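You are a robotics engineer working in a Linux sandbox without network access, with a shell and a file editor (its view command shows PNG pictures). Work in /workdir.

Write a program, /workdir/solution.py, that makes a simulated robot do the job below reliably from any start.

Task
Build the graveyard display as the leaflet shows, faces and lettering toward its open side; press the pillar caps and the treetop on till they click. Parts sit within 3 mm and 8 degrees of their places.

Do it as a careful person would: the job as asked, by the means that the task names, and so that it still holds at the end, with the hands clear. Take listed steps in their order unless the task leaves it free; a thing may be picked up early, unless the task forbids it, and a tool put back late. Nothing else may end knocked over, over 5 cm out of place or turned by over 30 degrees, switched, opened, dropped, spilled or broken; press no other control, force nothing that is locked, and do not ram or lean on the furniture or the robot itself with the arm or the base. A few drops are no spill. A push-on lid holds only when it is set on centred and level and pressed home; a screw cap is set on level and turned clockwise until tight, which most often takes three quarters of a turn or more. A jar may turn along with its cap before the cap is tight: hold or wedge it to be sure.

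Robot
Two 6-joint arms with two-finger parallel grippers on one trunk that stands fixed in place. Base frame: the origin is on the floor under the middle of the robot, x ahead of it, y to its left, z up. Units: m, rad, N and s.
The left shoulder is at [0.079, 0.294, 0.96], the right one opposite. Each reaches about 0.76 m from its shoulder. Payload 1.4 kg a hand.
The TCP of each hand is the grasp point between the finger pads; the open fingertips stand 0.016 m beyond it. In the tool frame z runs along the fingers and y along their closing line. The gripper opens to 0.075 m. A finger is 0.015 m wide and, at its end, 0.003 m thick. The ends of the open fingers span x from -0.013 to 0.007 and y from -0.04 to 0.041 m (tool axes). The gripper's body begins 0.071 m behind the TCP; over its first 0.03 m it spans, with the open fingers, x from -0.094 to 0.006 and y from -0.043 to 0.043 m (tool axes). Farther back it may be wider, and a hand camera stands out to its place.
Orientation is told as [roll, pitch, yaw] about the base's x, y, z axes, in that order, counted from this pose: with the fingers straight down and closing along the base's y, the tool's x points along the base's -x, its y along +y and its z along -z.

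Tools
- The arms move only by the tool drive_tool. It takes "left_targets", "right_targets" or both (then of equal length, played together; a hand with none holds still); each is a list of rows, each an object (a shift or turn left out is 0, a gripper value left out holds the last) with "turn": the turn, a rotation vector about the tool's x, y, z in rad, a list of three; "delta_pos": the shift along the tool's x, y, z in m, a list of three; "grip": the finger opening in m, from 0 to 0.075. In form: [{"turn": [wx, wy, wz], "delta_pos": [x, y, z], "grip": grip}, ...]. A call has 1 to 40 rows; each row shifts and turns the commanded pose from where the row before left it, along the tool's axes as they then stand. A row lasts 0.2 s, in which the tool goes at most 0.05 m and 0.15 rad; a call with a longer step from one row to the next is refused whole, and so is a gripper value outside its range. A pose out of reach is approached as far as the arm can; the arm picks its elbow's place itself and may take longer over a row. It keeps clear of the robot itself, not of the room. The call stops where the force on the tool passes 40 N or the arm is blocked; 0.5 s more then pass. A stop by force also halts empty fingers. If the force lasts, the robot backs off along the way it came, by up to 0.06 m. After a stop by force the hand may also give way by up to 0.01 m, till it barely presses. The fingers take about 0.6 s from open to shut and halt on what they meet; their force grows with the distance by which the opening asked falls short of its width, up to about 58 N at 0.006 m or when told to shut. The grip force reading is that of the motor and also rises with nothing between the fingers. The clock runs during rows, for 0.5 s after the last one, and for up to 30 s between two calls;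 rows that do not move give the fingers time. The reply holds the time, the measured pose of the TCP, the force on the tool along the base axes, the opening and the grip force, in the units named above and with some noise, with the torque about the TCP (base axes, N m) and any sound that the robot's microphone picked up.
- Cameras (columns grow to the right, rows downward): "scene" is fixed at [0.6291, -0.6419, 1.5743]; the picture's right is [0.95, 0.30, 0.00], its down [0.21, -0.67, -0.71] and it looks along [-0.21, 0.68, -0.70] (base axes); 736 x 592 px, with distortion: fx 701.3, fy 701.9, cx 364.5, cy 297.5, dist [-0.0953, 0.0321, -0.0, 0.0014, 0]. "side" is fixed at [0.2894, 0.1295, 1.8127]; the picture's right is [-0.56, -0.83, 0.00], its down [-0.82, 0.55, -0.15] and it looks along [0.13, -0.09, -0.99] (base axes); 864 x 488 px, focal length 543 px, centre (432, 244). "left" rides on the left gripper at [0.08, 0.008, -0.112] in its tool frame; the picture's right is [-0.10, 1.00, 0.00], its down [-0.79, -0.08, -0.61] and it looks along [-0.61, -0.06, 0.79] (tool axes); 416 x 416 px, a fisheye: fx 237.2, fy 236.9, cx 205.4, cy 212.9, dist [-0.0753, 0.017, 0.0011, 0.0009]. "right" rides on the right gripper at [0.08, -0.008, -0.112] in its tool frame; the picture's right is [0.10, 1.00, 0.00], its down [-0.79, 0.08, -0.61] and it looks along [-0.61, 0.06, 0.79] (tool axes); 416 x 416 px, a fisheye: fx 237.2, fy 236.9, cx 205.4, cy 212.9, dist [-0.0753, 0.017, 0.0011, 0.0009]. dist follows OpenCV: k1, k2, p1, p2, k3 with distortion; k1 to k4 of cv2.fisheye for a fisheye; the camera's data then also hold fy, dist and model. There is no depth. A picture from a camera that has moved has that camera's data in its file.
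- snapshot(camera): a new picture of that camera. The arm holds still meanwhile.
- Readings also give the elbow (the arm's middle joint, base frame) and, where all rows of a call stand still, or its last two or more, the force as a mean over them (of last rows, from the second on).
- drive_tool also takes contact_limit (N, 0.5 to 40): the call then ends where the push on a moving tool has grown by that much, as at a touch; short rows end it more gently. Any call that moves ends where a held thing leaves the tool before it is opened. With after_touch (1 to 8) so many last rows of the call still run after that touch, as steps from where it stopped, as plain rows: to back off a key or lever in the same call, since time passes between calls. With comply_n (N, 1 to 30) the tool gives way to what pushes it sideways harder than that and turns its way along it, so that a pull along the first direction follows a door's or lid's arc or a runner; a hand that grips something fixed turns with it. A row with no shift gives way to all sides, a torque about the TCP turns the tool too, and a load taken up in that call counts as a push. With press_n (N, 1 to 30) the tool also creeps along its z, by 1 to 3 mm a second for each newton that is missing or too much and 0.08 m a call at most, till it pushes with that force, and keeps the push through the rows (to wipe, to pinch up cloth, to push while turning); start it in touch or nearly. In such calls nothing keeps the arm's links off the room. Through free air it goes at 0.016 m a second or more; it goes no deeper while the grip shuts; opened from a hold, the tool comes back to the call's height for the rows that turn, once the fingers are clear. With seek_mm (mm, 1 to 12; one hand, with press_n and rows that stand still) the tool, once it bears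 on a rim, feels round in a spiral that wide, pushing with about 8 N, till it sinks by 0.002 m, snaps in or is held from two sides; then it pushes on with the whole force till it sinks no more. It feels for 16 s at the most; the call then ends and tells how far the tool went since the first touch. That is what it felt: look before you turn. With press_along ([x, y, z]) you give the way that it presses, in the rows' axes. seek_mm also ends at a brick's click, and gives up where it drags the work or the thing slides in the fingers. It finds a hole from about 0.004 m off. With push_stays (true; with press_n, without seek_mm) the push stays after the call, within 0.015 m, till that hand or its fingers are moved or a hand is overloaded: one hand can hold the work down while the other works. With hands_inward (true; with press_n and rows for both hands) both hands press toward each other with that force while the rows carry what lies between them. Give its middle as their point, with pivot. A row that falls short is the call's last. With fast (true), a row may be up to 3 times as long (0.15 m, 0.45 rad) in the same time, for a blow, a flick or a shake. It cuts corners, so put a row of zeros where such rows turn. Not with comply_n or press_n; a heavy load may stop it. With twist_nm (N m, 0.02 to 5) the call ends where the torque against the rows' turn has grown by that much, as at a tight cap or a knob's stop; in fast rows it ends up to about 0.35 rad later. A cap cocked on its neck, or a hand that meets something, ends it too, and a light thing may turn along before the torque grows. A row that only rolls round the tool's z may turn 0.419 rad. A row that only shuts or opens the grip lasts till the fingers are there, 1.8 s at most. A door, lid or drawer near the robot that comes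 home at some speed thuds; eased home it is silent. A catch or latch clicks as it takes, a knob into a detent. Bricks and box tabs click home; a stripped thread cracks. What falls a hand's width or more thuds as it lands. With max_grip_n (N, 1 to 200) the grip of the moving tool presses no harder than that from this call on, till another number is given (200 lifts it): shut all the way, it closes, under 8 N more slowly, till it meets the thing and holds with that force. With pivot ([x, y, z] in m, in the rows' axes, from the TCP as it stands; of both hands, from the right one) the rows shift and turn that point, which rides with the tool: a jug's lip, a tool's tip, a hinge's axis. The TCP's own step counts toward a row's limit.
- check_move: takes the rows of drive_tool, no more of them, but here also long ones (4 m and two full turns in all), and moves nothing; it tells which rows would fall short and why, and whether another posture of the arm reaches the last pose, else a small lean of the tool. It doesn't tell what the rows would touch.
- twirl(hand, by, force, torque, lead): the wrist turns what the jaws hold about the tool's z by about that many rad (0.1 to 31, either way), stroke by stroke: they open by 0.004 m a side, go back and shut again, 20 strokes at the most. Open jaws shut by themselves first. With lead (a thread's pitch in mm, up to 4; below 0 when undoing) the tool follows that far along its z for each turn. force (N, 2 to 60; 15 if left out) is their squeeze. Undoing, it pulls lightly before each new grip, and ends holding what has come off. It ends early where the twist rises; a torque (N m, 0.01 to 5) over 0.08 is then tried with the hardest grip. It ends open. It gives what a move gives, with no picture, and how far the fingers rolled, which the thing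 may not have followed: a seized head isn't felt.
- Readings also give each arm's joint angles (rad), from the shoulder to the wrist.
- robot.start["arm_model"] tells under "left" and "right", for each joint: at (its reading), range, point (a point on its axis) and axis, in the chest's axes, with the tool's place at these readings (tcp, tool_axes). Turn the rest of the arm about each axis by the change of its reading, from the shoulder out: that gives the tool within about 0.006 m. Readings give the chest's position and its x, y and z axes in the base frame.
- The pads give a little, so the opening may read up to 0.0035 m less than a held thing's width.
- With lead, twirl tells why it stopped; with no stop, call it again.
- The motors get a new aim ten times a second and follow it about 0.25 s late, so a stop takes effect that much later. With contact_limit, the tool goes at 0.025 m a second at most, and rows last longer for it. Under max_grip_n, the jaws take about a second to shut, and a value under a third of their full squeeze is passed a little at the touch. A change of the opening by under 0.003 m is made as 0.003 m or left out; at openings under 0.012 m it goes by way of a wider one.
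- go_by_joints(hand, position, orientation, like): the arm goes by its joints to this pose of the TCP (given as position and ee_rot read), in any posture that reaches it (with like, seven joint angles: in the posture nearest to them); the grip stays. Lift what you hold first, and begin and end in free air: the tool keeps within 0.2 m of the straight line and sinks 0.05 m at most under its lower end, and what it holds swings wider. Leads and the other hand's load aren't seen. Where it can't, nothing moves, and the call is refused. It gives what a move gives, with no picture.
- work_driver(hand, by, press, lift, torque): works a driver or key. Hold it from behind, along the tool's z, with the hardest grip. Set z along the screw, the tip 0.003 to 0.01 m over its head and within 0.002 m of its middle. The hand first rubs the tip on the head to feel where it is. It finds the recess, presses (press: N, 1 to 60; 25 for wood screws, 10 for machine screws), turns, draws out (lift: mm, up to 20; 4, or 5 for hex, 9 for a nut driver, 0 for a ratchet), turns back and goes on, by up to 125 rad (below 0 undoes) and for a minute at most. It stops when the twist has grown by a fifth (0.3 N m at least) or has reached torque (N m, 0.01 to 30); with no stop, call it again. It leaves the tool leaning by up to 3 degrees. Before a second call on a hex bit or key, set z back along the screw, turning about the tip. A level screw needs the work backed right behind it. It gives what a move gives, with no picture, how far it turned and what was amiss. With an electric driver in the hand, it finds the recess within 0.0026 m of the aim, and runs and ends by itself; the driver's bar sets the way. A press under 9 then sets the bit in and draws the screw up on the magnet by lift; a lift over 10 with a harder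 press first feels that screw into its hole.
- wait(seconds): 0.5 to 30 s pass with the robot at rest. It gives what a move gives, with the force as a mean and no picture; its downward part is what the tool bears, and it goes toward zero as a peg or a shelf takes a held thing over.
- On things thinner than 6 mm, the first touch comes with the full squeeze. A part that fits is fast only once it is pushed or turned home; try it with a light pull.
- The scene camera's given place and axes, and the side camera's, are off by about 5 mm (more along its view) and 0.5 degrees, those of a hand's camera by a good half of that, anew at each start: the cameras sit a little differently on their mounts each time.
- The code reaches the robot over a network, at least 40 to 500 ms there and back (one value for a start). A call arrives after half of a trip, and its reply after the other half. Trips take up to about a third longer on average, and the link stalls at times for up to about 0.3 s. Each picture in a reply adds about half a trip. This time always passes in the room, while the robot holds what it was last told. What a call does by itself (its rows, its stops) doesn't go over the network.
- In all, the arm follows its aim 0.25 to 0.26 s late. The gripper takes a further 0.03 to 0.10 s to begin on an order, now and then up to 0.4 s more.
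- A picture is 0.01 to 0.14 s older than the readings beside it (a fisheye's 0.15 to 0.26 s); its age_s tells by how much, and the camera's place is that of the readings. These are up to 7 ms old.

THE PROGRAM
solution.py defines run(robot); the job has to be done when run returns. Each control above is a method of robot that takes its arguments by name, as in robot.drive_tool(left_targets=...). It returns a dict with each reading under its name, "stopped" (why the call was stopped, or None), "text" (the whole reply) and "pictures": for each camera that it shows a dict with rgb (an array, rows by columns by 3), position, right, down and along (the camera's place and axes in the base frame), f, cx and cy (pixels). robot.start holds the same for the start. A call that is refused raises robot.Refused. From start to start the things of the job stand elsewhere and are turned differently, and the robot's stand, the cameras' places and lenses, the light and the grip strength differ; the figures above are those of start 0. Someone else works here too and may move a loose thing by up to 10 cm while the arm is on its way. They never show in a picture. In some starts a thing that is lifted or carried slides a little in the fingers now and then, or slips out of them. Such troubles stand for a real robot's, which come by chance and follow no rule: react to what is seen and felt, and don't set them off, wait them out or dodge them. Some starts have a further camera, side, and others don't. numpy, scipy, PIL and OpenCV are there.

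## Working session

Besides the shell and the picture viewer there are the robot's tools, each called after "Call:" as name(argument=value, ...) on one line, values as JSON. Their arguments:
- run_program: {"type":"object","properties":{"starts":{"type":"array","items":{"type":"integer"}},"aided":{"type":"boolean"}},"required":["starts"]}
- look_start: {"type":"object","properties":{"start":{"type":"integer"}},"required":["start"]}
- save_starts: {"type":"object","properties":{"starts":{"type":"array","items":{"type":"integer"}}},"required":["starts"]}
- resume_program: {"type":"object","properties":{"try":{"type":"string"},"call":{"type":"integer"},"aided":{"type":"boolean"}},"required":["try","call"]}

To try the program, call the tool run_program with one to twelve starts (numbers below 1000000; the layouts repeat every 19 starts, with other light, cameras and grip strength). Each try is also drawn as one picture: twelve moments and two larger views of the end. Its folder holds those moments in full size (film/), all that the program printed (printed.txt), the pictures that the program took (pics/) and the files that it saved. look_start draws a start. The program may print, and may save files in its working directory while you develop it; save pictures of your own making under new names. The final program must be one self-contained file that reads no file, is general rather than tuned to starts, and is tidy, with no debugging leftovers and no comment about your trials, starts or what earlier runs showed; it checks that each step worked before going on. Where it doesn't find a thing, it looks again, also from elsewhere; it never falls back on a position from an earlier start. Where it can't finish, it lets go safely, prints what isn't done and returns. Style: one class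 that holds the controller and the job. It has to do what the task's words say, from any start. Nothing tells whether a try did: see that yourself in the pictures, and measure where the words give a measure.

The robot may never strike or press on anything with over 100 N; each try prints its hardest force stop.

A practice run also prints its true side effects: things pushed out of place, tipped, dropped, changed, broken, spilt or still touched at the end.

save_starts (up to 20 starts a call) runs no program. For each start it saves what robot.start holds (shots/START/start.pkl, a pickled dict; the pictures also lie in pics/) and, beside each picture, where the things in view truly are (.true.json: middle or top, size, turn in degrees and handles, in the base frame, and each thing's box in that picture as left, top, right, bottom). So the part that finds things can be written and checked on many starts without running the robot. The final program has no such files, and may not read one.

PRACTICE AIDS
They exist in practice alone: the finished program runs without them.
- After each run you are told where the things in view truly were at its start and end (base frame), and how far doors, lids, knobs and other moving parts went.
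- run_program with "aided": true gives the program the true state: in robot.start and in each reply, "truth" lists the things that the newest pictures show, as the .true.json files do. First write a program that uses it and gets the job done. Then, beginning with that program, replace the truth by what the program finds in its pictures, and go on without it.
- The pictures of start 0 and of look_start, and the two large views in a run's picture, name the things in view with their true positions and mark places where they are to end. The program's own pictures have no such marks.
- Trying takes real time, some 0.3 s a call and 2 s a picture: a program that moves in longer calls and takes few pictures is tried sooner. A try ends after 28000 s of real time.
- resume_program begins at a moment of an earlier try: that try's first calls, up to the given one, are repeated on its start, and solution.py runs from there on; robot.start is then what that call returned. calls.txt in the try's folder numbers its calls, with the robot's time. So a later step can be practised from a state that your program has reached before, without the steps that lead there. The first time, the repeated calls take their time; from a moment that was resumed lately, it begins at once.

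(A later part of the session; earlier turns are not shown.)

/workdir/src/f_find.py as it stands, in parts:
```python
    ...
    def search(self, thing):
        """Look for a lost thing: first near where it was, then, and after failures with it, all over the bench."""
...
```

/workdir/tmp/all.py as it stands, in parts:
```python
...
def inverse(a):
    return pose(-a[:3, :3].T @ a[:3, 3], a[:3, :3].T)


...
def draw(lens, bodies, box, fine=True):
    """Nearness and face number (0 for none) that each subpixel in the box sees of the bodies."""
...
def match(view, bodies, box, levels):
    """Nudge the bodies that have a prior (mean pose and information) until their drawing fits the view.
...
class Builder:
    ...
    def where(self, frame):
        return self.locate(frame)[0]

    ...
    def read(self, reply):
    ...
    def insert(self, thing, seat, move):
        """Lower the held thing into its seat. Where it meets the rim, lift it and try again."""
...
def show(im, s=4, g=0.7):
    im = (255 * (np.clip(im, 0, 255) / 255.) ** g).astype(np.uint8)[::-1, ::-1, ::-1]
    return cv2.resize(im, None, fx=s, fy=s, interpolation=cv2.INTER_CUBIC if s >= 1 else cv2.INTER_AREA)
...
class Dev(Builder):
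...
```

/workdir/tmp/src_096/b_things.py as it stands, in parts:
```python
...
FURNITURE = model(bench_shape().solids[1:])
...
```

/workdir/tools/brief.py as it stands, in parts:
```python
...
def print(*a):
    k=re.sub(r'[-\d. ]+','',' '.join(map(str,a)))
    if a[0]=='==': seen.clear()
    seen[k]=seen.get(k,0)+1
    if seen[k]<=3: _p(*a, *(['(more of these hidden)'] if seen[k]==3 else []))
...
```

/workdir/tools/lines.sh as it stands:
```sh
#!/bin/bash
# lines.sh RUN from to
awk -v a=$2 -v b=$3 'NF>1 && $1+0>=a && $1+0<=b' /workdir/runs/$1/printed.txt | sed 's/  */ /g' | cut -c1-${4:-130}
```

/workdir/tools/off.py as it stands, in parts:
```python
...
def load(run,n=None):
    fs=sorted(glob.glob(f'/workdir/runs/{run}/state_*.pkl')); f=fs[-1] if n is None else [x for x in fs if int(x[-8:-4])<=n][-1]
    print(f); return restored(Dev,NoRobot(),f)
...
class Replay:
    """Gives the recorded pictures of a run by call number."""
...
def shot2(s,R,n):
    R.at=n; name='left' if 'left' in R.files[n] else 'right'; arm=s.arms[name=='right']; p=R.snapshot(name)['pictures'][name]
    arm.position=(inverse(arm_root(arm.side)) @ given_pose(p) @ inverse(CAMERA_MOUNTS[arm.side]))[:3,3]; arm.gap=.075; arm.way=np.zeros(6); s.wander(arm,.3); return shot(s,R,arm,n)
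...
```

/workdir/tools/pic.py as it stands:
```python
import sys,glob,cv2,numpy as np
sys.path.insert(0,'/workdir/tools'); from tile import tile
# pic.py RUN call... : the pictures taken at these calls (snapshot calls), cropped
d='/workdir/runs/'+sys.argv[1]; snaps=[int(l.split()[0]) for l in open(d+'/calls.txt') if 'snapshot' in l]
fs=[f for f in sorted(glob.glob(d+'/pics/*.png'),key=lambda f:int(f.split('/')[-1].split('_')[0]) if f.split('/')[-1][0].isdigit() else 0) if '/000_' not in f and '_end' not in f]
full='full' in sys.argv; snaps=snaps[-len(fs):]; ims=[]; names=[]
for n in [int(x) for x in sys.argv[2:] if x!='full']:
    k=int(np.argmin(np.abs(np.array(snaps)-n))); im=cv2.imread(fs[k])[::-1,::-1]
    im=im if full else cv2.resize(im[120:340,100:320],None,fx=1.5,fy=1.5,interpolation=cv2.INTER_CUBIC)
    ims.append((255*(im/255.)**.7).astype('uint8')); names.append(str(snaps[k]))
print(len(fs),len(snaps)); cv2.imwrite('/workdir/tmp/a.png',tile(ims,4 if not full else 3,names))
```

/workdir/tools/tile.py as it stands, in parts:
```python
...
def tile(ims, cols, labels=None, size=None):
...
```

Call:
run_program(starts=[405,401,404,406,389,392])

```text
start 405: the program ran to its end; ended at 1151 s after 422 calls; force stops 0; side effects: none; picture: runs/099_start405/film.png
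truly, at the start (base frame, m): display plinth middle [0.574, 0.132, 0.753], turned -89.0 degrees; stone pillar middle [0.425, 0.283, 0.772], turned 27.0 degrees; stone pillar middle [0.457, 0.176, 0.772], turned 67.0 degrees; stone pillar middle [0.706, 0.357, 0.772], turned -50.0 degrees; stone pillar middle [0.458, 0.242, 0.772], turned -128.0 degrees; fence panel middle [0.635, 0.305, 0.766], turned -90.0 degrees; fence panel middle [0.597, 0.305, 0.766], turned -90.0 degrees; fence panel middle [0.559, 0.305, 0.766], turned -90.0 degrees; headstone middle [0.645, -0.223, 0.767], turned -15.0 degrees; stone cross middle [0.6, -0.091, 0.773], turned -90.0 degrees; tree trunk middle [0.6, -0.145, 0.78], turned -90.0 degrees; moss mound middle [0.649, -0.002, 0.753], turned -114.0 degrees; orange model pumpkin middle [0.52, 0.252, 0.755], turned 160.0 degrees; yellow model pumpkin middle [0.476, 0.337, 0.752], turned 94.0 degrees; model ghost middle [0.738, -0.182, 0.76], turned 156.0 degrees; tiny doll middle [0.449, 0.011, 0.762], turned -155.0 degrees
truly, at the end (base frame, m): display plinth middle [0.44, 0.128, 0.753], turned -87.0 degrees; stone pillar middle [0.425, 0.283, 0.772], turned 27.0 degrees; stone pillar middle [0.392, 0.335, 0.772], turned -90.0 degrees; stone pillar middle [0.706, 0.357, 0.772], turned -50.0 degrees; stone pillar middle [0.458, 0.242, 0.772], turned -128.0 degrees; fence panel middle [0.635, 0.305, 0.766], turned -90.0 degrees; fence panel middle [0.597, 0.305, 0.766], turned -90.0 degrees; fence panel middle [0.559, 0.305, 0.766], turned -90.0 degrees; headstone middle [0.665, -0.2, 0.745], turned -16.0 degrees; stone cross middle [0.48, 0.088, 0.773], turned -87.0 degrees; tree trunk middle [0.6, -0.145, 0.78], turned -90.0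 degrees; moss mound middle [0.444, 0.124, 0.757], turned 92.0 degrees; orange model pumpkin middle [0.436, 0.086, 0.771], turned 129.0 degrees; yellow model pumpkin middle [0.395, 0.161, 0.768], turned 63.0 degrees; model ghost middle [0.738, -0.182, 0.76], turned 156.0 degrees; tiny doll middle [0.449, 0.011, 0.762], turned -155.0 degrees

start 401: the program ran to its end; ended at 580 s after 211 calls; force stops 0; side effects: none; picture: runs/099_start401/film.png
truly, at the start (base frame, m): display plinth middle [0.498, 0.115, 0.753], turned -92.0 degrees; stone pillar middle [0.278, 0.394, 0.772], turned 77.0 degrees; stone pillar middle [0.293, 0.256, 0.772], turned 135.0 degrees; stone pillar middle [0.368, 0.201, 0.772], turned -70.0 degrees; stone pillar middle [0.356, 0.293, 0.772], turned 171.0 degrees; fence panel middle [0.535, 0.305, 0.766], turned -90.0 degrees; fence panel middle [0.497, 0.305, 0.766], turned -90.0 degrees; fence panel middle [0.459, 0.305, 0.766], turned -90.0 degrees; headstone middle [0.546, -0.015, 0.745], turned -30.0 degrees; stone cross middle [0.5, -0.091, 0.773], turned -90.0 degrees; tree trunk middle [0.5, -0.145, 0.78], turned -90.0 degrees; moss mound middle [0.307, 0.011, 0.753], turned -82.0 degrees; orange model pumpkin middle [0.304, 0.173, 0.755], turned -43.0 degrees; yellow model pumpkin middle [0.308, 0.062, 0.752], turned -43.0 degrees; model ghost middle [0.361, 0.032, 0.76], turned 139.0 degrees; tiny doll middle [0.287, -0.097, 0.762], turned 135.0 degrees
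truly, at the end (base frame, m): display plinth middle [0.498, 0.114, 0.753], turned -92.0 degrees; stone pillar middle [0.278, 0.394, 0.772], turned 77.0 degrees; stone pillar middle [0.293, 0.256, 0.772], turned 135.0 degrees; stone pillar middle [0.368, 0.201, 0.772], turned -70.0 degrees; stone pillar middle [0.356, 0.293, 0.772], turned 171.0 degrees; fence panel middle [0.535, 0.305, 0.766], turned -90.0 degrees; fence panel middle [0.497, 0.305, 0.766], turned -90.0 degrees; fence panel middle [0.459, 0.305, 0.766], turned -90.0 degrees; headstone middle [0.536, 0.11, 0.772], turned -92.0 degrees; stone cross middle [0.535, 0.071, 0.773], turned -92.0 degrees; tree trunk middle [0.5, -0.145, 0.78], turned -90.0 degrees; moss mound middle [0.502, 0.11, 0.757], turned -92.0 degrees; orange model pumpkin middle [0.491, 0.073, 0.771], turned -84.0 degrees; yellow model pumpkin middle [0.458, 0.152, 0.768], turned 168.0 degrees; model ghost middle [0.361, 0.032, 0.76], turned 139.0 degrees; tiny doll middle [0.287, -0.097, 0.762], turned 135.0 degrees

start 404: the program ran to its end; ended at 736 s after 312 calls; force stops 0; side effects: none; picture: runs/099_start404/film.png
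truly, at the start (base frame, m): display plinth middle [0.589, 0.019, 0.753], turned -84.0 degrees; stone pillar middle [0.446, 0.264, 0.772], turned 17.0 degrees; stone pillar middle [0.463, 0.009, 0.772], turned -19.0 degrees; stone pillar middle [0.461, 0.156, 0.772], turned 29.0 degrees; stone pillar middle [0.429, 0.196, 0.772], turned -172.0 degrees; fence panel middle [0.635, 0.205, 0.766], turned -90.0 degrees; fence panel middle [0.597, 0.205, 0.766], turned -90.0 degrees; fence panel middle [0.559, 0.205, 0.766], turned -90.0 degrees; headstone middle [0.712, -0.264, 0.767], turned -148.0 degrees; stone cross middle [0.6, -0.191, 0.773], turned -90.0 degrees; tree trunk middle [0.6, -0.245, 0.78], turned -90.0 degrees; moss mound middle [0.458, -0.101, 0.753], turned 85.0 degrees; orange model pumpkin middle [0.39, -0.07, 0.755], turned 146.0 degrees; yellow model pumpkin middle [0.485, -0.268, 0.752], turned -168.0 degrees; model ghost middle [0.658, -0.222, 0.76], turned -119.0 degrees; tiny doll middle [0.655, -0.303, 0.762], turned -24.0 degrees
truly, at the end (base frame, m): display plinth middle [0.45, 0.008, 0.753], turned -83.0 degrees; stone pillar middle [0.446, 0.264, 0.772], turned 17.0 degrees; stone pillar middle [0.49, 0.215, 0.772], turned 0.0 degrees; stone pillar middle [0.461, 0.156, 0.772], turned 29.0 degrees; stone pillar middle [0.429, 0.196, 0.772], turned -172.0 degrees; fence panel middle [0.635, 0.205, 0.766], turned -90.0 degrees; fence panel middle [0.597, 0.205, 0.766], turned -90.0 degrees; fence panel middle [0.559, 0.205, 0.766], turned -90.0 degrees; headstone middle [0.488, 0.008, 0.771], turned -84.0 degrees; stone cross middle [0.492, -0.029, 0.773], turned -82.0 degrees; tree trunk middle [0.6, -0.245, 0.78], turned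 -90.0 degrees; moss mound middle [0.454, 0.004, 0.757], turned 97.0 degrees; orange model pumpkin middle [0.449, -0.034, 0.771], turned 134.0 degrees; yellow model pumpkin middle [0.403, 0.038, 0.768], turned 46.0 degrees; model ghost middle [0.658, -0.222, 0.76], turned -119.0 degrees; tiny doll middle [0.655, -0.303, 0.762], turned -24.0 degrees

start 406: the program ran to its end; ended at 603 s after 256 calls; force stops 0; side effects: none; picture: runs/099_start406/film.png
truly, at the start (base frame, m): display plinth middle [0.609, 0.001, 0.753], turned -40.0 degrees; stone pillar middle [0.35, 0.056, 0.772], turned 129.0 degrees; stone pillar middle [0.537, 0.31, 0.772], turned -75.0 degrees; stone pillar middle [0.496, -0.08, 0.772], turned -39.0 degrees; stone pillar middle [0.377, 0.105, 0.772], turned 14.0 degrees; fence panel middle [0.516, 0.17, 0.766], turned -45.0 degrees; fence panel middle [0.489, 0.143, 0.766], turned -45.0 degrees; fence panel middle [0.462, 0.116, 0.766], turned -45.0 degrees; headstone middle [0.564, 0.166, 0.767], turned 111.0 degrees; stone cross middle [0.771, -0.135, 0.773], turned -45.0 degrees; tree trunk middle [0.81, -0.173, 0.78], turned -45.0 degrees; moss mound middle [0.427, -0.088, 0.753], turned -79.0 degrees; orange model pumpkin middle [0.559, -0.238, 0.755], turned 52.0 degrees; yellow model pumpkin middle [0.621, -0.224, 0.752], turned 99.0 degrees; model ghost middle [0.448, 0.022, 0.76], turned 160.0 degrees; tiny doll middle [0.581, -0.19, 0.762], turned 87.0 degrees
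truly, at the end (base frame, m): display plinth middle [0.492, -0.091, 0.753], turned -41.0 degrees; stone pillar middle [0.35, 0.056, 0.772], turned 129.0 degrees; stone pillar middle [0.537, 0.31, 0.772], turned -75.0 degrees; stone pillar middle [0.289, 0.054, 0.772], turned 1.0 degrees; stone pillar middle [0.377, 0.105, 0.772], turned 14.0 degrees; fence panel middle [0.516, 0.17, 0.766], turned -45.0 degrees; fence panel middle [0.489, 0.143, 0.766], turned -45.0 degrees; fence panel middle [0.462, 0.116, 0.766], turned -45.0 degrees; headstone middle [0.52, -0.064, 0.771], turned -40.0 degrees; stone cross middle [0.549, -0.089, 0.773], turned -41.0 degrees; tree trunk middle [0.81, -0.173, 0.78], turned -45.0 degrees; moss mound middle [0.497, -0.09, 0.757], turned 140.0 degrees; orange model pumpkin middle [0.52, -0.122, 0.771], turned -99.0 degrees; yellow model pumpkin middle [0.438, -0.098, 0.768], turned 127.0 degrees; model ghost middle [0.448, 0.022, 0.76], turned 160.0 degrees; tiny doll middle [0.581, -0.19, 0.762], turned 87.0 degrees

start 389: the program ran to its end; ended at 677 s after 271 calls; force stops 0; side effects: none; picture: runs/099_start389/film.png
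truly, at the start (base frame, m): display plinth middle [0.615, 0.004, 0.753], turned -85.0 degrees; stone pillar middle [0.442, 0.208, 0.772], turned 154.0 degrees; stone pillar middle [0.534, 0.183, 0.772], turned 24.0 degrees; stone pillar middle [0.804, 0.235, 0.772], turned 28.0 degrees; stone pillar middle [0.491, 0.225, 0.772], turned -103.0 degrees; fence panel middle [0.685, 0.205, 0.766], turned -90.0 degrees; fence panel middle [0.647, 0.205, 0.766], turned -90.0 degrees; fence panel middle [0.609, 0.205, 0.766], turned -90.0 degrees; headstone middle [0.492, 0.065, 0.767], turned -175.0 degrees; stone cross middle [0.65, -0.191, 0.773], turned -90.0 degrees; tree trunk middle [0.65, -0.245, 0.78], turned -90.0 degrees; moss mound middle [0.531, -0.196, 0.753], turned -41.0 degrees; orange model pumpkin middle [0.438, -0.261, 0.755], turned -95.0 degrees; yellow model pumpkin middle [0.439, -0.032, 0.752], turned -13.0 degrees; model ghost middle [0.493, -0.012, 0.76], turned 170.0 degrees; tiny doll middle [0.569, -0.251, 0.762], turned -30.0 degrees
truly, at the end (base frame, m): display plinth middle [0.486, 0.01, 0.753], turned -84.0 degrees; stone pillar middle [0.442, 0.208, 0.772], turned 154.0 degrees; stone pillar middle [0.534, 0.183, 0.772], turned 24.0 degrees; stone pillar middle [0.804, 0.235, 0.772], turned 28.0 degrees; stone pillar middle [0.491, 0.225, 0.772], turned -103.0 degrees; fence panel middle [0.685, 0.205, 0.766], turned -90.0 degrees; fence panel middle [0.647, 0.205, 0.766], turned -90.0 degrees; fence panel middle [0.609, 0.205, 0.766], turned -90.0 degrees; headstone middle [0.525, 0.01, 0.771], turned -84.0 degrees; stone cross middle [0.529, -0.028, 0.773], turned -84.0 degrees; tree trunk middle [0.65, -0.245, 0.78], turned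 -90.0 degrees; moss mound middle [0.49, 0.006, 0.757], turned 96.0 degrees; orange model pumpkin middle [0.485, -0.032, 0.771], turned -37.0 degrees; yellow model pumpkin middle [0.441, 0.042, 0.768], turned 157.0 degrees; model ghost middle [0.442, -0.183, 0.76], turned 155.0 degrees; tiny doll middle [0.569, -0.251, 0.762], turned -30.0 degrees

start 392: the program ran to its end; ended at 554 s after 222 calls; force stops 0; side effects: none; picture: runs/099_start392/film.png
truly, at the start (base frame, m): display plinth middle [0.452, 0.124, 0.753], turned -89.0 degrees; stone pillar middle [0.404, 0.416, 0.772], turned 75.0 degrees; stone pillar middle [0.309, 0.263, 0.772], turned -4.0 degrees; stone pillar middle [0.606, 0.354, 0.772], turned -170.0 degrees; stone pillar middle [0.35, 0.243, 0.772], turned 163.0 degrees; fence panel middle [0.535, 0.305, 0.766], turned -90.0 degrees; fence panel middle [0.497, 0.305, 0.766], turned -90.0 degrees; fence panel middle [0.459, 0.305, 0.766], turned -90.0 degrees; headstone middle [0.521, -0.247, 0.767], turned 119.0 degrees; stone cross middle [0.5, -0.091, 0.773], turned -90.0 degrees; tree trunk middle [0.5, -0.145, 0.78], turned -90.0 degrees; moss mound middle [0.573, 0.123, 0.753], turned -12.0 degrees; orange model pumpkin middle [0.377, -0.045, 0.755], turned 12.0 degrees; yellow model pumpkin middle [0.571, 0.043, 0.752], turned -152.0 degrees; model ghost middle [0.304, -0.001, 0.76], turned -12.0 degrees; tiny doll middle [0.314, 0.182, 0.762], turned -76.0 degrees
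truly, at the end (base frame, m): display plinth middle [0.452, 0.124, 0.753], turned -89.0 degrees; stone pillar middle [0.404, 0.416, 0.772], turned 75.0 degrees; stone pillar middle [0.309, 0.263, 0.772], turned -4.0 degrees; stone pillar middle [0.608, 0.353, 0.772], turned -166.0 degrees; stone pillar middle [0.35, 0.243, 0.772], turned 163.0 degrees; fence panel middle [0.535, 0.305, 0.766], turned -90.0 degrees; fence panel middle [0.497, 0.305, 0.766], turned -90.0 degrees; fence panel middle [0.459, 0.305, 0.766], turned -90.0 degrees; headstone middle [0.49, 0.12, 0.771], turned -88.0 degrees; stone cross middle [0.49, 0.082, 0.773], turned -89.0 degrees; tree trunk middle [0.5, -0.145, 0.78], turned -90.0 degrees; moss mound middle [0.456, 0.12, 0.757], turned -89.0 degrees; orange model pumpkin middle [0.446, 0.082, 0.771], turned -157.0 degrees; yellow model pumpkin middle [0.409, 0.158, 0.768], turned -124.0 degrees; model ghost middle [0.304, -0.001, 0.76], turned -12.0 degrees; tiny doll middle [0.314, 0.182, 0.762], turned -76.0 degrees
```

```bash
cd /workdir && for s in 405 401 404 406 389 392; do echo "== $s"; sed -n '/SWAPPED/,$p' runs/099_start$s/printed.txt | grep "SWAPPED\|KINDS\|FOUND\|TROUBLE\|PILLARS\|PLACED head\|PLAN.*head\|GAP\|END\|Error" | cut -c1-150; done
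```

```text
== 405
36 SWAPPED 0 [649.9 -231.1 740.0] [719.2 351.5 740.0] [('headstone', np.float64(0.56)), ('pillar', np.float64(0.52))]
42 KINDS headstone {'pillar': 1052, 'ghost': 3142, 'cap': 3208, 'headstone': 3217}
49 FOUND headstone [649.8 -231.4 740.0] up [0.0 0.0 1.0] yaw 164 [1904.3 3121.7 2540.7] 
55 KINDS headstone {'headstone': 1081, 'ghost': 1539, 'cap': 1546, 'pillar': 1854}
99 KINDS treetop {'treetop': 1284}
233 PLAN t532 cpu54 headstone [650.4 -230.4] right cost 11.8 to [470.0 -48.1] tilts 30 21 w10 z42 lean True
235 TROUBLE there is no room for the hand
236 PLAN t540 cpu57 headstone [645.7 -222.2] right cost 27.3 to [470.0 -48.1] tilts 23 1 w10 z42 lean True
241 TROUBLE the fingers do not get to the headstone
248 FOUND headstone [661.3 -233.9 745.1] up [0.0 1.0 0.0] yaw 161 [1616.3 3149.8 2286.0] 
254 KINDS headstone {'headstone': 2814, 'cap': 3681, 'ghost': 3730, 'pillar': 4234}
258 TROUBLE the headstone is out of reach
260 TROUBLE the headstone is out of reach
270 FOUND headstone [661.9 -233.8 745.1] up [0.0 1.0 0.0] yaw 165 [2936.8 4197.2 3656.5] 
276 KINDS headstone {'headstone': 1700, 'ghost': 2835, 'cap': 3090, 'pillar': 3670}
280 TROUBLE the headstone is out of reach
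281 TROUBLE the headstone is out of reach
296 FOUND headstone [661.2 -233.1 745.0] up [0.0 -1.0 0.0] yaw -19 [1195.0 1844.0 1564.2] 
303 KINDS headstone {'headstone': 2752, 'cap': 2805, 'ghost': 3128, 'pillar': 5245}
305 TROUBLE the headstone is out of reach
306 TROUBLE the headstone is out of reach
321 FOUND headstone [661.3 -233.5 745.1] up [0.0 1.0 0.0] yaw 164 [3168.7 4715.8 4055.2] 
328 KINDS headstone {'headstone': 2794, 'cap': 2974, 'ghost': 3001, 'pillar': 4242}
330 TROUBLE the headstone is out of reach
331 TROUBLE the headstone is out of reach
351 FOUND headstone [659.3 -234.1 745.1] up [0.0 1.0 0.0] yaw 162 [1292.2 2153.2 1754.8] 
357 KINDS headstone {'headstone': 1351, 'ghost': 1785, 'cap': 1839, 'pillar': 2625}
359 TROUBLE the headstone is out of reach
360 TROUBLE the headstone is out of reach
381 FOUND headstone [660.4 -233.7 745.0] up [0.0 -1.0 0.0] yaw -20 [3316.3 4735.9 4078.1] 
388 KINDS headstone {'headstone': 1975, 'ghost': 3145, 'cap': 3247, 'pillar': 4204}
392 TROUBLE the headstone is out of reach
394 TROUBLE the headstone is out of reach
415 FOUND headstone [660.7 -231.4 745.1] up [0.0 1.0 0.0] yaw 163 [2622.8 4133.1 3546.0] 
422 KINDS headstone {'headstone': 2471, 'ghost': 3567, 'cap': 3582, 'pillar': 4559}
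422 PILLARS [('[436.3 280.5]', False), ('[404.4 332.7]', False), ('[468.8 238.7]', False), ('[719.1 351.1]', False)]
    s.say('PILLARS',[(f1(s.where(t)[:2,3]*1e3),t.lost) for t in s.all('pillar')]); raise KeyboardInterrupt
422 END t 1150.5 cpu 203 real 1032
== 401
36 SWAPPED 2 [501.7 -25.3 744.0] [531.4 -39.7 749.0] [('pillar', np.float64(0.29))]
58 GAP headstone [531.4 -39.7 749.0] -319/389
78 GAP pillar [501.7 -25.3 744.0] -1074/1380
82 FOUND headstone [533.1 -32.1 745.0] up [0.0 -1.0 0.0] yaw -31 [3500.6 4887.1 4278.4] 
89 KINDS headstone {'headstone': 3461, 'ghost': 4174, 'cap': 4581, 'pillar': 4843}
105 FOUND pillar [273.0 400.2 740.0] up [0.0 0.0 1.0] yaw 78 [250.0 739.1 685.8] 
112 KINDS pillar {'pillar': 1766, 'cap': 3965, 'ghost': 4198, 'headstone': 4514}
155 PLAN t436 cpu53 headstone [535.5 -32.0] right cost 16.1 to [405.8 -146.2] tilts 24 24 w30 z34 lean False
175 KINDS headstone {'headstone': 1678, 'ghost': 2909, 'cap': 2962, 'pillar': 3435}
177 PLAN t503 cpu61 headstone [404.2 -147.5] right cost 6.6 to [341.4 120.2] tilts 29 60 w30 z34 lean False
190 PLAN t530 cpu62 headstone [339.1 118.4] left cost 1.3 to headstone tilts 10 10 w10 z42 lean False
211 PLACED headstone [0.0 0.0 -0.0 -0.3 0.5 1.1] True
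211 PILLARS [('[365.3 205.5]', False), ('[352.7 298.6]', False), ('[289.9 259.8]', False), ('[273.4 398.1]', False)]
    s.say('PILLARS',[(f1(s.where(t)[:2,3]*1e3),t.lost) for t in s.all('pillar')]); raise KeyboardInterrupt
211 END t 579.1 cpu 65 real 550
== 404
36 SWAPPED 0 [715.8 -252.4 740.0] [461.9 16.9 740.0] [('headstone', np.float64(0.61)), ('cap', np.float64(0.48))]
43 KINDS headstone {'pillar': 1985, 'cap': 5498, 'ghost': 5626, 'headstone': 6150}
49 KINDS cap {'cap': 1091, 'ghost': 2510, 'headstone': 3842, 'pillar': 3970}
56 FOUND headstone [714.5 -254.7 740.0] up [0.0 0.0 1.0] yaw 30 [1975.0 3391.7 2733.5] 
62 KINDS headstone {'headstone': 1896, 'cap': 2232, 'ghost': 2267, 'pillar': 2598}
131 TROUBLE the fingers did not get the plinth
135 TROUBLE the plinth is not where it was
240 PLAN t600 cpu62 headstone [715.9 -253.4] right cost 7.1 to headstone tilts 44 44 w10 z28 lean True
312 PLACED headstone [0.5 0.7 0.8 1.3 3.2 -0.1] True
312 PILLARS [('[487.1 223.6]', False), ('[424.5 205.8]', False), ('[457.3 164.8]', False), ('[440.7 272.3]', False)]
    s.say('PILLARS',[(f1(s.where(t)[:2,3]*1e3),t.lost) for t in s.all('pillar')]); raise KeyboardInterrupt
312 END t 735.8 cpu 65 real 710
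== 406
36 SWAPPED 1 [565.2 163.3 740.0] [540.3 308.1 740.0] [('headstone', np.float64(0.58)), ('pillar', np.float64(0.53))]
42 KINDS headstone {'pillar': 1548, 'ghost': 3979, 'cap': 4004, 'headstone': 4506}
48 FOUND headstone [565.0 163.4 740.0] up [0.0 0.0 1.0] yaw 106 [2484.1 3880.4 3335.3] 
54 KINDS headstone {'headstone': 4752, 'ghost': 5544, 'cap': 5613, 'pillar': 5693}
215 PLAN t521 cpu65 headstone [566.7 163.9] left cost 3.6 to [395.2 16.8] tilts 20 20 w10 z42 lean False
231 PLAN t552 cpu66 headstone [395.0 17.0] right cost 1.0 to headstone tilts 10 10 w10 z42 lean False
256 PLACED headstone [0.0 -0.1 -0.0 0.0 -0.5 -0.1] True
256 PILLARS [('[291.0 52.1]', False), ('[378.0 103.5]', False), ('[350.7 53.8]', False), ('[540.6 307.0]', False)]
    s.say('PILLARS',[(f1(s.where(t)[:2,3]*1e3),t.lost) for t in s.all('pillar')]); raise KeyboardInterrupt
256 END t 603.0 cpu 67 real 583
== 389
36 SWAPPED 0 [491.3 61.3 740.0] [805.0 231.8 740.0] [('headstone', np.float64(0.58)), ('pillar', np.float64(0.52))]
43 KINDS pillar {'headstone': 1229, 'ghost': 2388, 'cap': 2512, 'pillar': 2585}
50 FOUND pillar [804.9 231.6 740.0] up [0.0 0.0 1.0] yaw 121 [1903.8 3959.9 3648.4] 
56 KINDS pillar {'pillar': 667, 'ghost': 1567, 'cap': 1664, 'headstone': 1706}
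70 PLAN t229 cpu44 aside headstone [491.1 61.5] left cost 0.5 to [543.0 281.5] tilts 20 20 w10 z28 lean False
135 KINDS treetop {'treetop': 1042}
237 PLAN t603 cpu68 headstone [547.9 282.0] left cost 5.8 to [490.4 -237.2] tilts 60 60 w10 z42 lean False
250 PLAN t630 cpu69 headstone [488.7 -237.2] right cost 2.1 to headstone tilts 40 40 w10 z42 lean False
271 PLACED headstone [-0.0 -0.0 0.0 -0.1 -0.1 -0.5] True
271 PILLARS [('[533.3 181.2]', False), ('[490.0 222.9]', False), ('[441.9 206.5]', False), ('[804.1 230.8]', False)]
    s.say('PILLARS',[(f1(s.where(t)[:2,3]*1e3),t.lost) for t in s.all('pillar')]); raise KeyboardInterrupt
271 END t 676.2 cpu 71 real 629
== 392
36 SWAPPED 2 [507.6 -252.1 740.0] [596.7 352.4 740.0] [('headstone', np.float64(0.64)), ('pillar', np.float64(0.46))]
42 KINDS pillar {'pillar': 1754, 'ghost': 4570, 'cap': 4691, 'headstone': 4966}
145 PLAN t355 cpu35 aside headstone [599.1 351.9] left cost 1.3 to [339.3 -75.5] tilts 40 40 w10 z42 lean False
152 TROUBLE the fingers did not get the headstone
159 KINDS headstone {'pillar': 3506, 'cap': 5536, 'ghost': 5627, 'headstone': 5909}
166 FOUND headstone [507.9 -250.7 740.0] up [0.0 0.0 1.0] yaw 120 [1344.4 2533.5 2181.0] 
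172 KINDS headstone {'headstone': 425, 'cap': 987, 'ghost': 1128, 'pillar': 1191}
176 PLAN t443 cpu48 headstone [507.3 -251.8] right cost 3.8 to [338.7 -75.4] tilts 0 0 w10 z42 lean False
196 KINDS headstone {'headstone': 715, 'cap': 1412, 'ghost': 1534, 'pillar': 2127}
198 PLAN t505 cpu57 headstone [337.5 -75.7] left cost 0.8 to headstone tilts 10 10 w10 z42 lean False
222 PLACED headstone [-0.1 -0.1 -0.0 -0.2 0.4 0.5] True
222 PILLARS [('[339.5 242.5]', False), ('[298.0 263.0]', False), ('[598.9 350.5]', False), ('[394.6 415.7]', False)]
    s.say('PILLARS',[(f1(s.where(t)[:2,3]*1e3),t.lost) for t in s.all('pillar')]); raise KeyboardInterrupt
222 END t 554.1 cpu 60 real 517
```

```bash
cd /workdir && tools/lines.sh 099_start405 226 243 170; echo; grep -n "PLAN.*headstone" -A12 runs/098_start405/printed.txt | head -30 | cut -c1-160; python tools/pic.py 099_start405 230 232 235 238 243 250 full
```

```text
226 cross q0.14 s1.0 b1.00 held [26.8 0.4 42.0]
226 down [0.4 -0.5 0.4] aside [0.0 0.0] F 2.75
229 plinth q0.13 s0.6 b0.78 
229 cross q0.15 s1.1 b0.51 
229 PLACED cross [0.1 0.1 0.2 -0.7 0.1 -1.1] True
231 stand q0.19 s0.9 b0.65 
233 stand q1.20 s2.3 b0.56 
233 headstone q0.21 s1.4 b0.73 
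233 signs headstone 0 1.70 0.00
233 headstone q0.20 s1.0 b0.73 
233 FACED headstone -12.30
233 PLAN t532 cpu54 headstone [650.4 -230.4] right cost 11.8 to [470.0 -48.1] tilts 30 21 w10 z42 lean True
235 headstone q0.69 s3.1 b0.24 
235 TROUBLE there is no room for the hand
236 PLAN t540 cpu57 headstone [645.7 -222.2] right cost 27.3 to [470.0 -48.1] tilts 23 1 w10 z42 lean True
240 landed [3.2 4.2 13.9 0.4 -1.2 0.6] [-3.2 -0.1 3.2]
241 TROUBLE the fingers do not get to the headstone

179:193 PLAN t456 cpu50 headstone [651.9 -232.5] right cost 10.4 to [468.2 -56.5] tilts 27 26 w10 z42 lean True
180-197   landed [-0.7 -0.0 1.8 0.1 -0.4 0.2] [-1.5 -0.8 0.2]
181-198   grip 9.6 of 10.0, 17.9 N
182-204   headstone q0.07 s0.4 b1.00  held [17.5 -0.0 50.7]
183-208   headstone q0.06 s0.6 b0.58 
184:208 PLAN t485 cpu51 headstone [467.3 -57.0] left cost 0.9 to headstone tilts 20 20 w10 z42 lean False
185-211   headstone q0.05 s0.7 b0.53 
186-213   landed [-0.4 0.3 -0.4 0.2 0.2 -0.2] [-1.5 1.8 -0.1]
187-214   grip 9.2 of 10.0, 49.8 N
188-216   headstone q0.09 s2.6 b1.00  held [13.0 -0.0 49.9]
189-218   plinth q0.10 s2.6 b0.77 
190-218   headstone q0.10 s1.6 b1.00  held [13.3 0.1 49.5]
191-220   hover [-1.3 0.8 5.3] aside [0.0 0.0] F -0.37
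192-221   plinth q0.11 s2.6 b0.75 
193-221   headstone q0.09 s2.0 b1.00  held [13.6 0.0 49.5]
194-223   hover [-0.9 0.4 0.1] aside [0.0 0.0] F 0.1
195-224   try [-0.4 0.2 -7.6] aside [0.0 0.0] F 0.2
196-226   headstone q0.10 s1.7 b1.00  held [13.4 -0.2 49.3]
149 149
```

View /workdir/tmp/a.png

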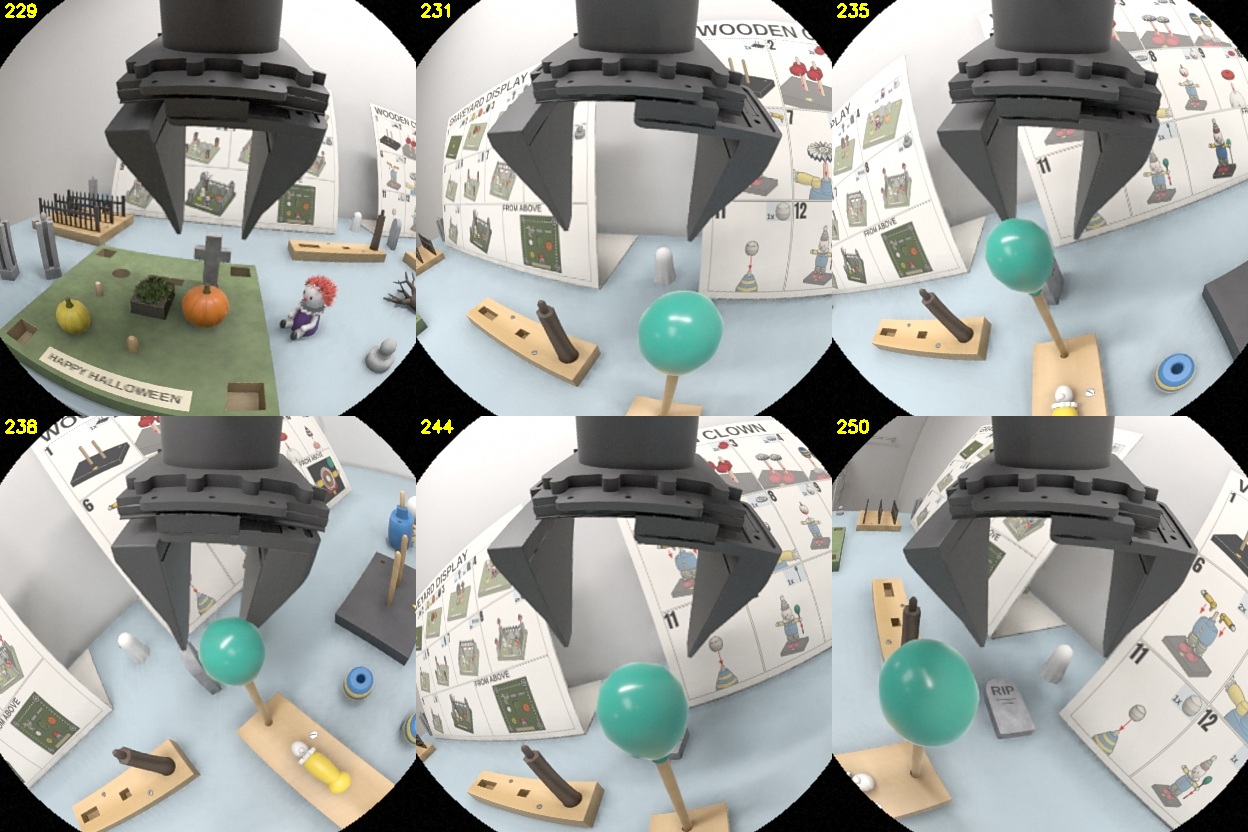

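```bash
cd /workdir && sed -n 52,150p src/h_handle.py | cut -c1-160
```

```text
            self.glide(arm, tools[fitting.argmax()], 5)

    def check_room(self, arm, tools, gap, without):
        """Make sure that the arm can take one of these poses as things are known to stand now. Tells the first that it can."""
        postures, strain = self.strain(arm, np.array(tools))
        fitting = np.isfinite(strain) & (self.room_for(arm, postures, gap, self.obstacles(without)) >= -1.5 * MM)
        if not fitting.any():
            raise RuntimeError("there is no room for the hand")
        return int(fitting.argmax())

    def widest(self, thing, move):
        """The widest useful opening with which the fingers get to a thing."""
        postures = self.strain(move.arm, self.stance(thing) @ move.grasp @ np.array([pose(-Z * back) for back in (0, 0.015, 0.03)]))[0]
        obstacles = self.obstacles([thing])
        room = self.room_for(move.arm, postures, move.opening, obstacles).min()
        for extra in (10 * MM, 6 * MM, 3 * MM):
            if self.room_for(move.arm, postures, move.opening + extra, obstacles).min() > min(room - 0.2 * MM, (OPENING + extra) / 2):
                return min(move.opening + extra, WIDE)
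        return move.opening

    def approach(self, arm, tool):
        """Bring the tool to a pose along its fingers, anew if it lands beside it. Tells whether it got there."""
        trim, back = np.zeros(3), -STAND_OFF * tool[:3, 2]
        for allowed in (2 * MM, 2.5 * MM, 3.2 * MM, 4.5 * MM):
            self.land(arm, shifted(tool, -trim), apply(tool, FINGERTIPS), back)
            error = (self.where(arm) - tool)[:3, 3]
            self.note("landed", difference(self.where(arm), tool), arm)
            if norm(error) < allowed:
                return True
            if norm(error) > 7 * MM:
                break
            trim += 0.4 * error
        self.glide(arm, shifted(tool, back), 4)
        return False

    def reach(self, thing, move):
        """Bring the fingers to a thing, after a last look at it."""
        arm, gap = move.arm, move.opening and self.widest(thing, move)
        self.park(self.other(arm))
        self.travel(arm, self.stance(thing) @ move.grasp @ pose(-Z * STAND_OFF), gap or None, 3)
        if not gap:
            self.set_grip(arm, 0, max_grip_n=200)
            if arm.gap > 1.5 * MM:
                self.set_grip(arm, 30 * MM)
                raise RuntimeError("the fingers have shut on something")
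        view = self.snapshot(arm)
        if thing is self.plinth or thing.parent is self.plinth:
            self.need_plinth(view)
        if thing is not self.plinth:
            self.loosen(thing, (0.5, 0.5, 0, 2 * (thing.parent is self.rack), 0, 1))
            self.find_again(view, thing, (6, 6, 2, 3, 3, 10))
        self.notice_gaps(view)
        tool = self.stance(thing) @ move.grasp
        self.check_room(arm, [tool], gap, [thing, None if gap else self.seated.get("trunk")])
        if not self.approach(arm, tool):
            self.shake(thing)
            raise RuntimeError(f"the fingers do not get to the {thing.kind.name}")

    def shake(self, thing):
        """Allow that the fingers have pushed a thing aside or askew."""
        self.loosen(thing, (3, 3, 0, 0, 0, 3) if thing is self.plinth else (3, 3, 0.5, 5, 5, 6))
        thing.sized = False

    def pinch(self, thing, move):
        arm = move.arm
        self.reach(thing, move)
        if thing.kind.name != "fence":
            self.set_grip(arm, 0, max_grip_n=12 if move.leaning else 200)
        elif move.leaning and abs(move.grasp[1, 2]) > np.sin(SLOT_LEAN):
            self.pinch_softly(arm, move.opening)
        else:
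            if move.width > 10 * MM:
                self.glide(arm, self.where(arm) @ pose(Z * 3 * MM), 2, 1, free=False)
            self.set_grip(arm, 0, max_grip_n=200)
        self.note("grip", arm, move)
        excess = (12 if move.leaning and thing.kind.name != "trunk" else 4) * MM
        if arm.squeeze < 3 or not max(move.width - 4.5 * MM, 1.2 * MM) < arm.gap < move.width + excess:
            self.release(arm, move.opening)
            self.shake(thing)
            raise RuntimeError(f"the fingers did not get the {thing.kind.name}")

    def pinch_softly(self, arm, opening):
        """Shut the fingers on a slanting panel just so far that they will still hold it once it lies flat between them."""
        for _ in range(4):
            self.set_grip(arm, SOFT_PINCH, max_grip_n=200)
            self.note("soft", arm.gap * 1e3, arm.squeeze)
            if arm.squeeze < HARD_SQUEEZE:
                return
            self.set_grip(arm, opening)
        self.set_grip(arm, 0)

    def take(self, thing, move):
        """Pinch a thing as the move says and lift it. A slanting pinch stays light until the thing is out of its slot."""
        arm = move.arm
        self.pinch(thing, move)
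        start, across = self.where(arm), (self.stance(thing) @ move.held)[:3, 1]
        self.unseat(thing)
        self.attach(thing, arm)
        held = thing.place @ move.held
```

```bash
cd /workdir && grep -n -i "balloon\|^BENCH\|CLUTTER" src/*.py | cut -c1-190; grep -n "^def expect" -A22 src/c_vision2.py | cut -c1-160;  grep -n "^def glimpse" -A12 src/c_vision2.py | cut -c1-160; sed -n "$(grep -n '^BENCH' src/b_things.py | cut -d: -f1),+14p" src/b_things.py | cut -c1-170
```

```text
src/b_shapes.py:16:CLUTTER = list(PAINTS).index("paper")
src/b_things.py:147:BENCH = bench_shape()
src/c_vision2.py:63:    known = np.flatnonzero((paints > 0) & (paints < CLUTTER))
src/c_vision2.py:64:    fitting = np.where(paints >= CLUTTER, np.float32(0.75), np.float32(0))
src/c_vision2.py:95:        alike = np.where(dots.paints[numbers] >= CLUTTER, 0.75 * (1 - view.bare[pixels]), alike)
54:def expect(view, bodies, afresh=True):
55-    """Note in a view how near the bodies are at each pixel, and how well they or the table account for it."""
56-    if afresh:
57-        view.explained = np.maximum(view.bare, np.float32(0.75))
58-        view.nearness = np.where(view.usable, np.float32(0), np.float32(1e3)).ravel()
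59-    nearness, faces = (layer.ravel() for layer in draw(view.lens, bodies, (0, 0, view.lens.width, view.lens.height), False))
60-    pixels = np.flatnonzero(nearness > view.nearness)
61-    paints = np.concatenate([body.shape.paints for body in bodies])[faces[pixels] - 1]
62-    rises = np.concatenate([body.shape.normals @ (view.pose @ body.place)[2, :3] for body in bodies])[faces[pixels] - 1]
63-    known = np.flatnonzero((paints > 0) & (paints < CLUTTER))
64-    fitting = np.where(paints >= CLUTTER, np.float32(0.75), np.float32(0))
65-    fitting[known] = likeness(view.traits[pixels[known]], paints[known], rises[known])
66-    view.explained[pixels] = np.maximum(fitting, view.bare[pixels])
67-    view.nearness[pixels] = nearness[pixels]
68-
69-
70-def glimpse(view, points):
71-    """The pixel numbers of points (x, y and z tables in the camera's frame), their distances, and which are in sight."""
72-    columns, rows = project(view.lens, *points)
73-    distances = np.sqrt(points[0] ** 2 + points[1] ** 2 + points[2] ** 2)
74-    inside = (columns > 0) & (columns < view.lens.width - 1) & (rows > 0) & (rows < view.lens.height - 1)
75-    pixels = np.where(inside, (rows + 0.5).astype(np.int32) * view.lens.width + (columns + 0.5).astype(np.int32), 0)
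76-    return pixels, distances, inside & ((distances - 5 * MM) * view.nearness[pixels] < 1)
70:def glimpse(view, points):
71-    """The pixel numbers of points (x, y and z tables in the camera's frame), their distances, and which are in sight."""
72-    columns, rows = project(view.lens, *points)
73-    distances = np.sqrt(points[0] ** 2 + points[1] ** 2 + points[2] ** 2)
74-    inside = (columns > 0) & (columns < view.lens.width - 1) & (rows > 0) & (rows < view.lens.height - 1)
75-    pixels = np.where(inside, (rows + 0.5).astype(np.int32) * view.lens.width + (columns + 0.5).astype(np.int32), 0)
76-    return pixels, distances, inside & ((distances - 5 * MM) * view.nearness[pixels] < 1)
77-
78-
79-def support(views, dots, places):
80-    """For each pose of a shape: how many pixels it accounts for better than the known scene does, less those
81-    that it accounts for worse; how many it covers; and how many of these have its paint."""
82-    if len(places) * len(dots.paints) > 2e5:
BENCH = bench_shape()
FURNITURE = model(bench_shape().solids[1:])
OPEN_TABLE = model([solid(block(700, 0, 1000, 2000, 710, 740), "table")])
TABLE = 0.74
ROUND = 24
X, Y, Z = np.eye(3)
PUMPKIN_RESTS = [(1, 0, 0.36), (1, 0, -0.25), (1, 0, -1)]


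def make_kind(name, shape, turns, pinches=(), rests=(), rights=0, bulk=None, rough=0.2, vivid=1.0, face=(), tips=()):
    """turns: in how many yaws it looks the same. pinches: middle, yaw of the closing line (None for any) and width.

    rests: what points up when it lies on the table. rights: from what lean, in degrees, it falls upright.
    rough: by how many mm the model is off. vivid: how well its paints stand out from the table.
    face: marks that tell its front, as dark spots, plain spots beside them, their normal and their contrast.
```

```bash
cd /workdir && cat > tmp/t502.py <<'E'
import re,glob,collections,numpy as np
# loose-part tracks: misfit distribution by what followed
rows=[]
for f in glob.glob('/workdir/runs/0[6-9]*/printed.txt'):
    if f.split('/')[-2][:3] not in ('066','068','069','087','095','099'): continue
    L=[l for l in open(f) if l.strip()]
    for i,l in enumerate(L):
        m=re.match(r'(\d+)\s+(.*?) q([\d.]+) s([\d.]+) b(-?[\d.]+)',l)
        if m and 'held' not in l and m[2] not in('plinth','rack','stand') and i and 'PLAN' in ''.join(L[max(0,i-2):i]):
            nxt=''.join(L[i+1:i+5]); t=re.search('TROUBLE (.*)',nxt)
            rows.append((float(m[3]),float(m[4]),float(m[5]),m[2],f.split('/')[-2],m[1],t[1] if t else ''))
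print(len(rows))
for lo,hi in ((0,.2),(.2,.3),(.3,.4),(.4,.5),(.5,.6),(.6,.7),(.7,.9),(.9,9)):
    R=[r for r in rows if lo<=r[0]<hi]; print(lo,hi,len(R),sum(bool(r[6]) for r in R),dict(collections.Counter(r[3] for r in R)) if lo>=.4 else '')
for r in rows:
    if r[0]>=.5 and r[3] not in('doll','fence','treetop','mound'): print(r)
E
python tmp/t502.py | cut -c1-170
```

```text
1613
0 0.2 1063 14 
0.2 0.3 221 9 
0.3 0.4 168 8 
0.4 0.5 85 5 {'doll': 30, 'fence': 40, 'treetop': 6, 'headstone': 1, 'orange pumpkin': 5, 'cross': 1, 'ghost': 1, 'cap': 1}
0.5 0.6 46 2 {'doll': 33, 'fence': 10, 'treetop': 2, 'cross': 1}
0.6 0.7 18 4 {'cross': 2, 'doll': 6, 'fence': 7, 'orange pumpkin': 1, 'headstone': 1, 'cap': 1}
0.7 0.9 6 2 {'orange pumpkin': 1, 'treetop': 1, 'fence': 3, 'ghost': 1}
0.9 9 6 6 {'yellow pumpkin': 1, 'orange pumpkin': 1, 'treetop': 1, 'cross': 2, 'pillar': 1}
(0.66, 4.7, -0.08, 'cross', '087_start1071', '274', '')
(2.85, 2.9, -0.8, 'yellow pumpkin', '066_start306', '38', 'the yellow pumpkin is not where it was')
(0.68, 1.7, 0.76, 'orange pumpkin', '066_start309', '1303', 'there is no room for the hand')
(0.73, 4.2, 0.09, 'orange pumpkin', '066_start309', '1362', 'the fingers do not get to the orange pumpkin')
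(1.13, 4.3, 0.17, 'orange pumpkin', '066_start309', '1389', 'the orange pumpkin is not where it was')
(0.92, 5.4, -0.22, 'cross', '087_start1014', '249', 'the cross is not where it was')
(1.03, 3.1, -0.16, 'pillar', '087_start1014', '736', 'the pillar is not where it was')
(0.69, 3.1, 0.24, 'headstone', '099_start405', '235', 'there is no room for the hand')
(0.52, 3.3, 0.06, 'cross', '066_start311', '247', 'the cross is not where it was')
(0.61, 5.3, -0.27, 'cross', '087_start1033', '241', 'the cross is not where it was')
(0.64, 2.7, -0.44, 'cap', '095_start381', '455', 'the cap is not where it was')
(0.76, 3.6, 0.08, 'ghost', '087_start1013', '272', '')
(1.53, 4.0, -0.09, 'cross', '069_start330', '236', 'the cross is not where it was')
```

```bash
cd /workdir && sed -n "$(grep -n '^def bench_shape' src/b_things.py | cut -d: -f1),+32p" src/b_things.py | cut -c1-170 | head -34; cat > tmp/t503.py <<'E'
exec(open('/workdir/tools/off.py').read())
sys.path.insert(0,'/workdir/tools'); from tile import tile
os.chdir('/workdir/tmp/out'); Dev.pics=False
ims=[];names=[]
for run,st,ns in (('099_start405',229,(231,233,235,238)),('098_start405',195,(191,193,195)),('087_start1014',249,(249,)),('087_start1033',241,(241,)),('069_start330',236,(236,)),('087_start1013',272,(272,)),('095_start381',455,(455,))):
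    s=load(run,st); R=Replay(run)
    for n in ns:
        n=min(R.files,key=lambda k:abs(k-n)); v=shot2(s,R,n)
        near,faces=draw(v.lens,[Record(shape=FURNITURE,place=inverse(v.pose)@s.where(s.rack))],(0,0,416,416),False)
        m=(faces[0]>0).astype(np.uint8); e=cv2.morphologyEx(m,cv2.MORPH_GRADIENT,np.ones((2,2)))>0
        im=v.image.copy(); im[e]=(255,0,0); ims.append(show(im,1)[100:]); names.append(f'{run} {n}')
cv2.imwrite('/workdir/tmp/a.png',tile(ims,4,names))
E
python tmp/t503.py | tail -1
```

```text
def bench_shape():
    """The table, the wall and the other kit, from the middle of the fence rack."""
    return model([solid(block(500, -2, 1250, 500, -30, 0), "table"), solid(block(500, 455, 2400, 400, -100, 900), "other"),
                  solid(block(533.5, -102.5, 47, 195, 0, 14), "wood"), solid(block(533, -125, 22, 130, 14, 32), "other"),
                  solid(lathe([(4, 14), (4, 95)], 533, -18, 6), "wood"), solid(egg((533, -18, 106), (19, 19, 23), 8), "other"),
                  solid(block(840, -95, 520, 270, 0, 35), "other"), solid(block(840, -40, 400, 110, 0, 90), "other")]
                 + leaflet_shape(740, 110).solids)


def hand_shape(side, gap):
    """The two fingers and their slides, in the tool's frame."""
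    def section(z, outer, far, inner):
        return [(x, y, z) for x in (6.3, far) for y in (inner, outer)]

    def slab(x0, x1, y0, y1, z0, z1):
        return [(x, y, z) for x in (x0, x1) for y in (y0, y1) for z in (z0, z1)]

    def finger(points, s):
        return solid([(x, side * s * (gap / MM / 2 + y), z) for x, y, z in points], "hand")

    solids = []
    knuckle = section(-4.3, 5.3, -20.9, 0.6)
    for s, upper in ((1, section(-51.3, 24, -59.5, 3.2) + section(-70.7, 24.5, -75.5, 4.2)),
                     (-1, section(-55.1, 25.8, -62.6, 3.4) + section(-62.7, 25.3, -68.9, 3.8))):
        solids += [finger(section(15.5, 2.75, -4.8, 0.4) + section(9.3, 4.5, -10.9, 0.5) + knuckle, s),
                   finger(knuckle + upper, s)]
    return model(solids + [finger(slab(7, -12, -34.6, 5, -64.5, -70.7), 1), finger(slab(7, -12, -34.6, -6, -70.7, -78), 1),
                           finger(slab(-80, 0, 4, 24.5, -70.7, -66.7), 1)])


PALM = model([solid(block(-40, 0, 96, 92, -99, -73), "hand"), solid(lathe([(33, -95), (33, -170)], -44, 0, 12), "hand")])


/workdir/runs/095_start381/state_0455.pkl
```

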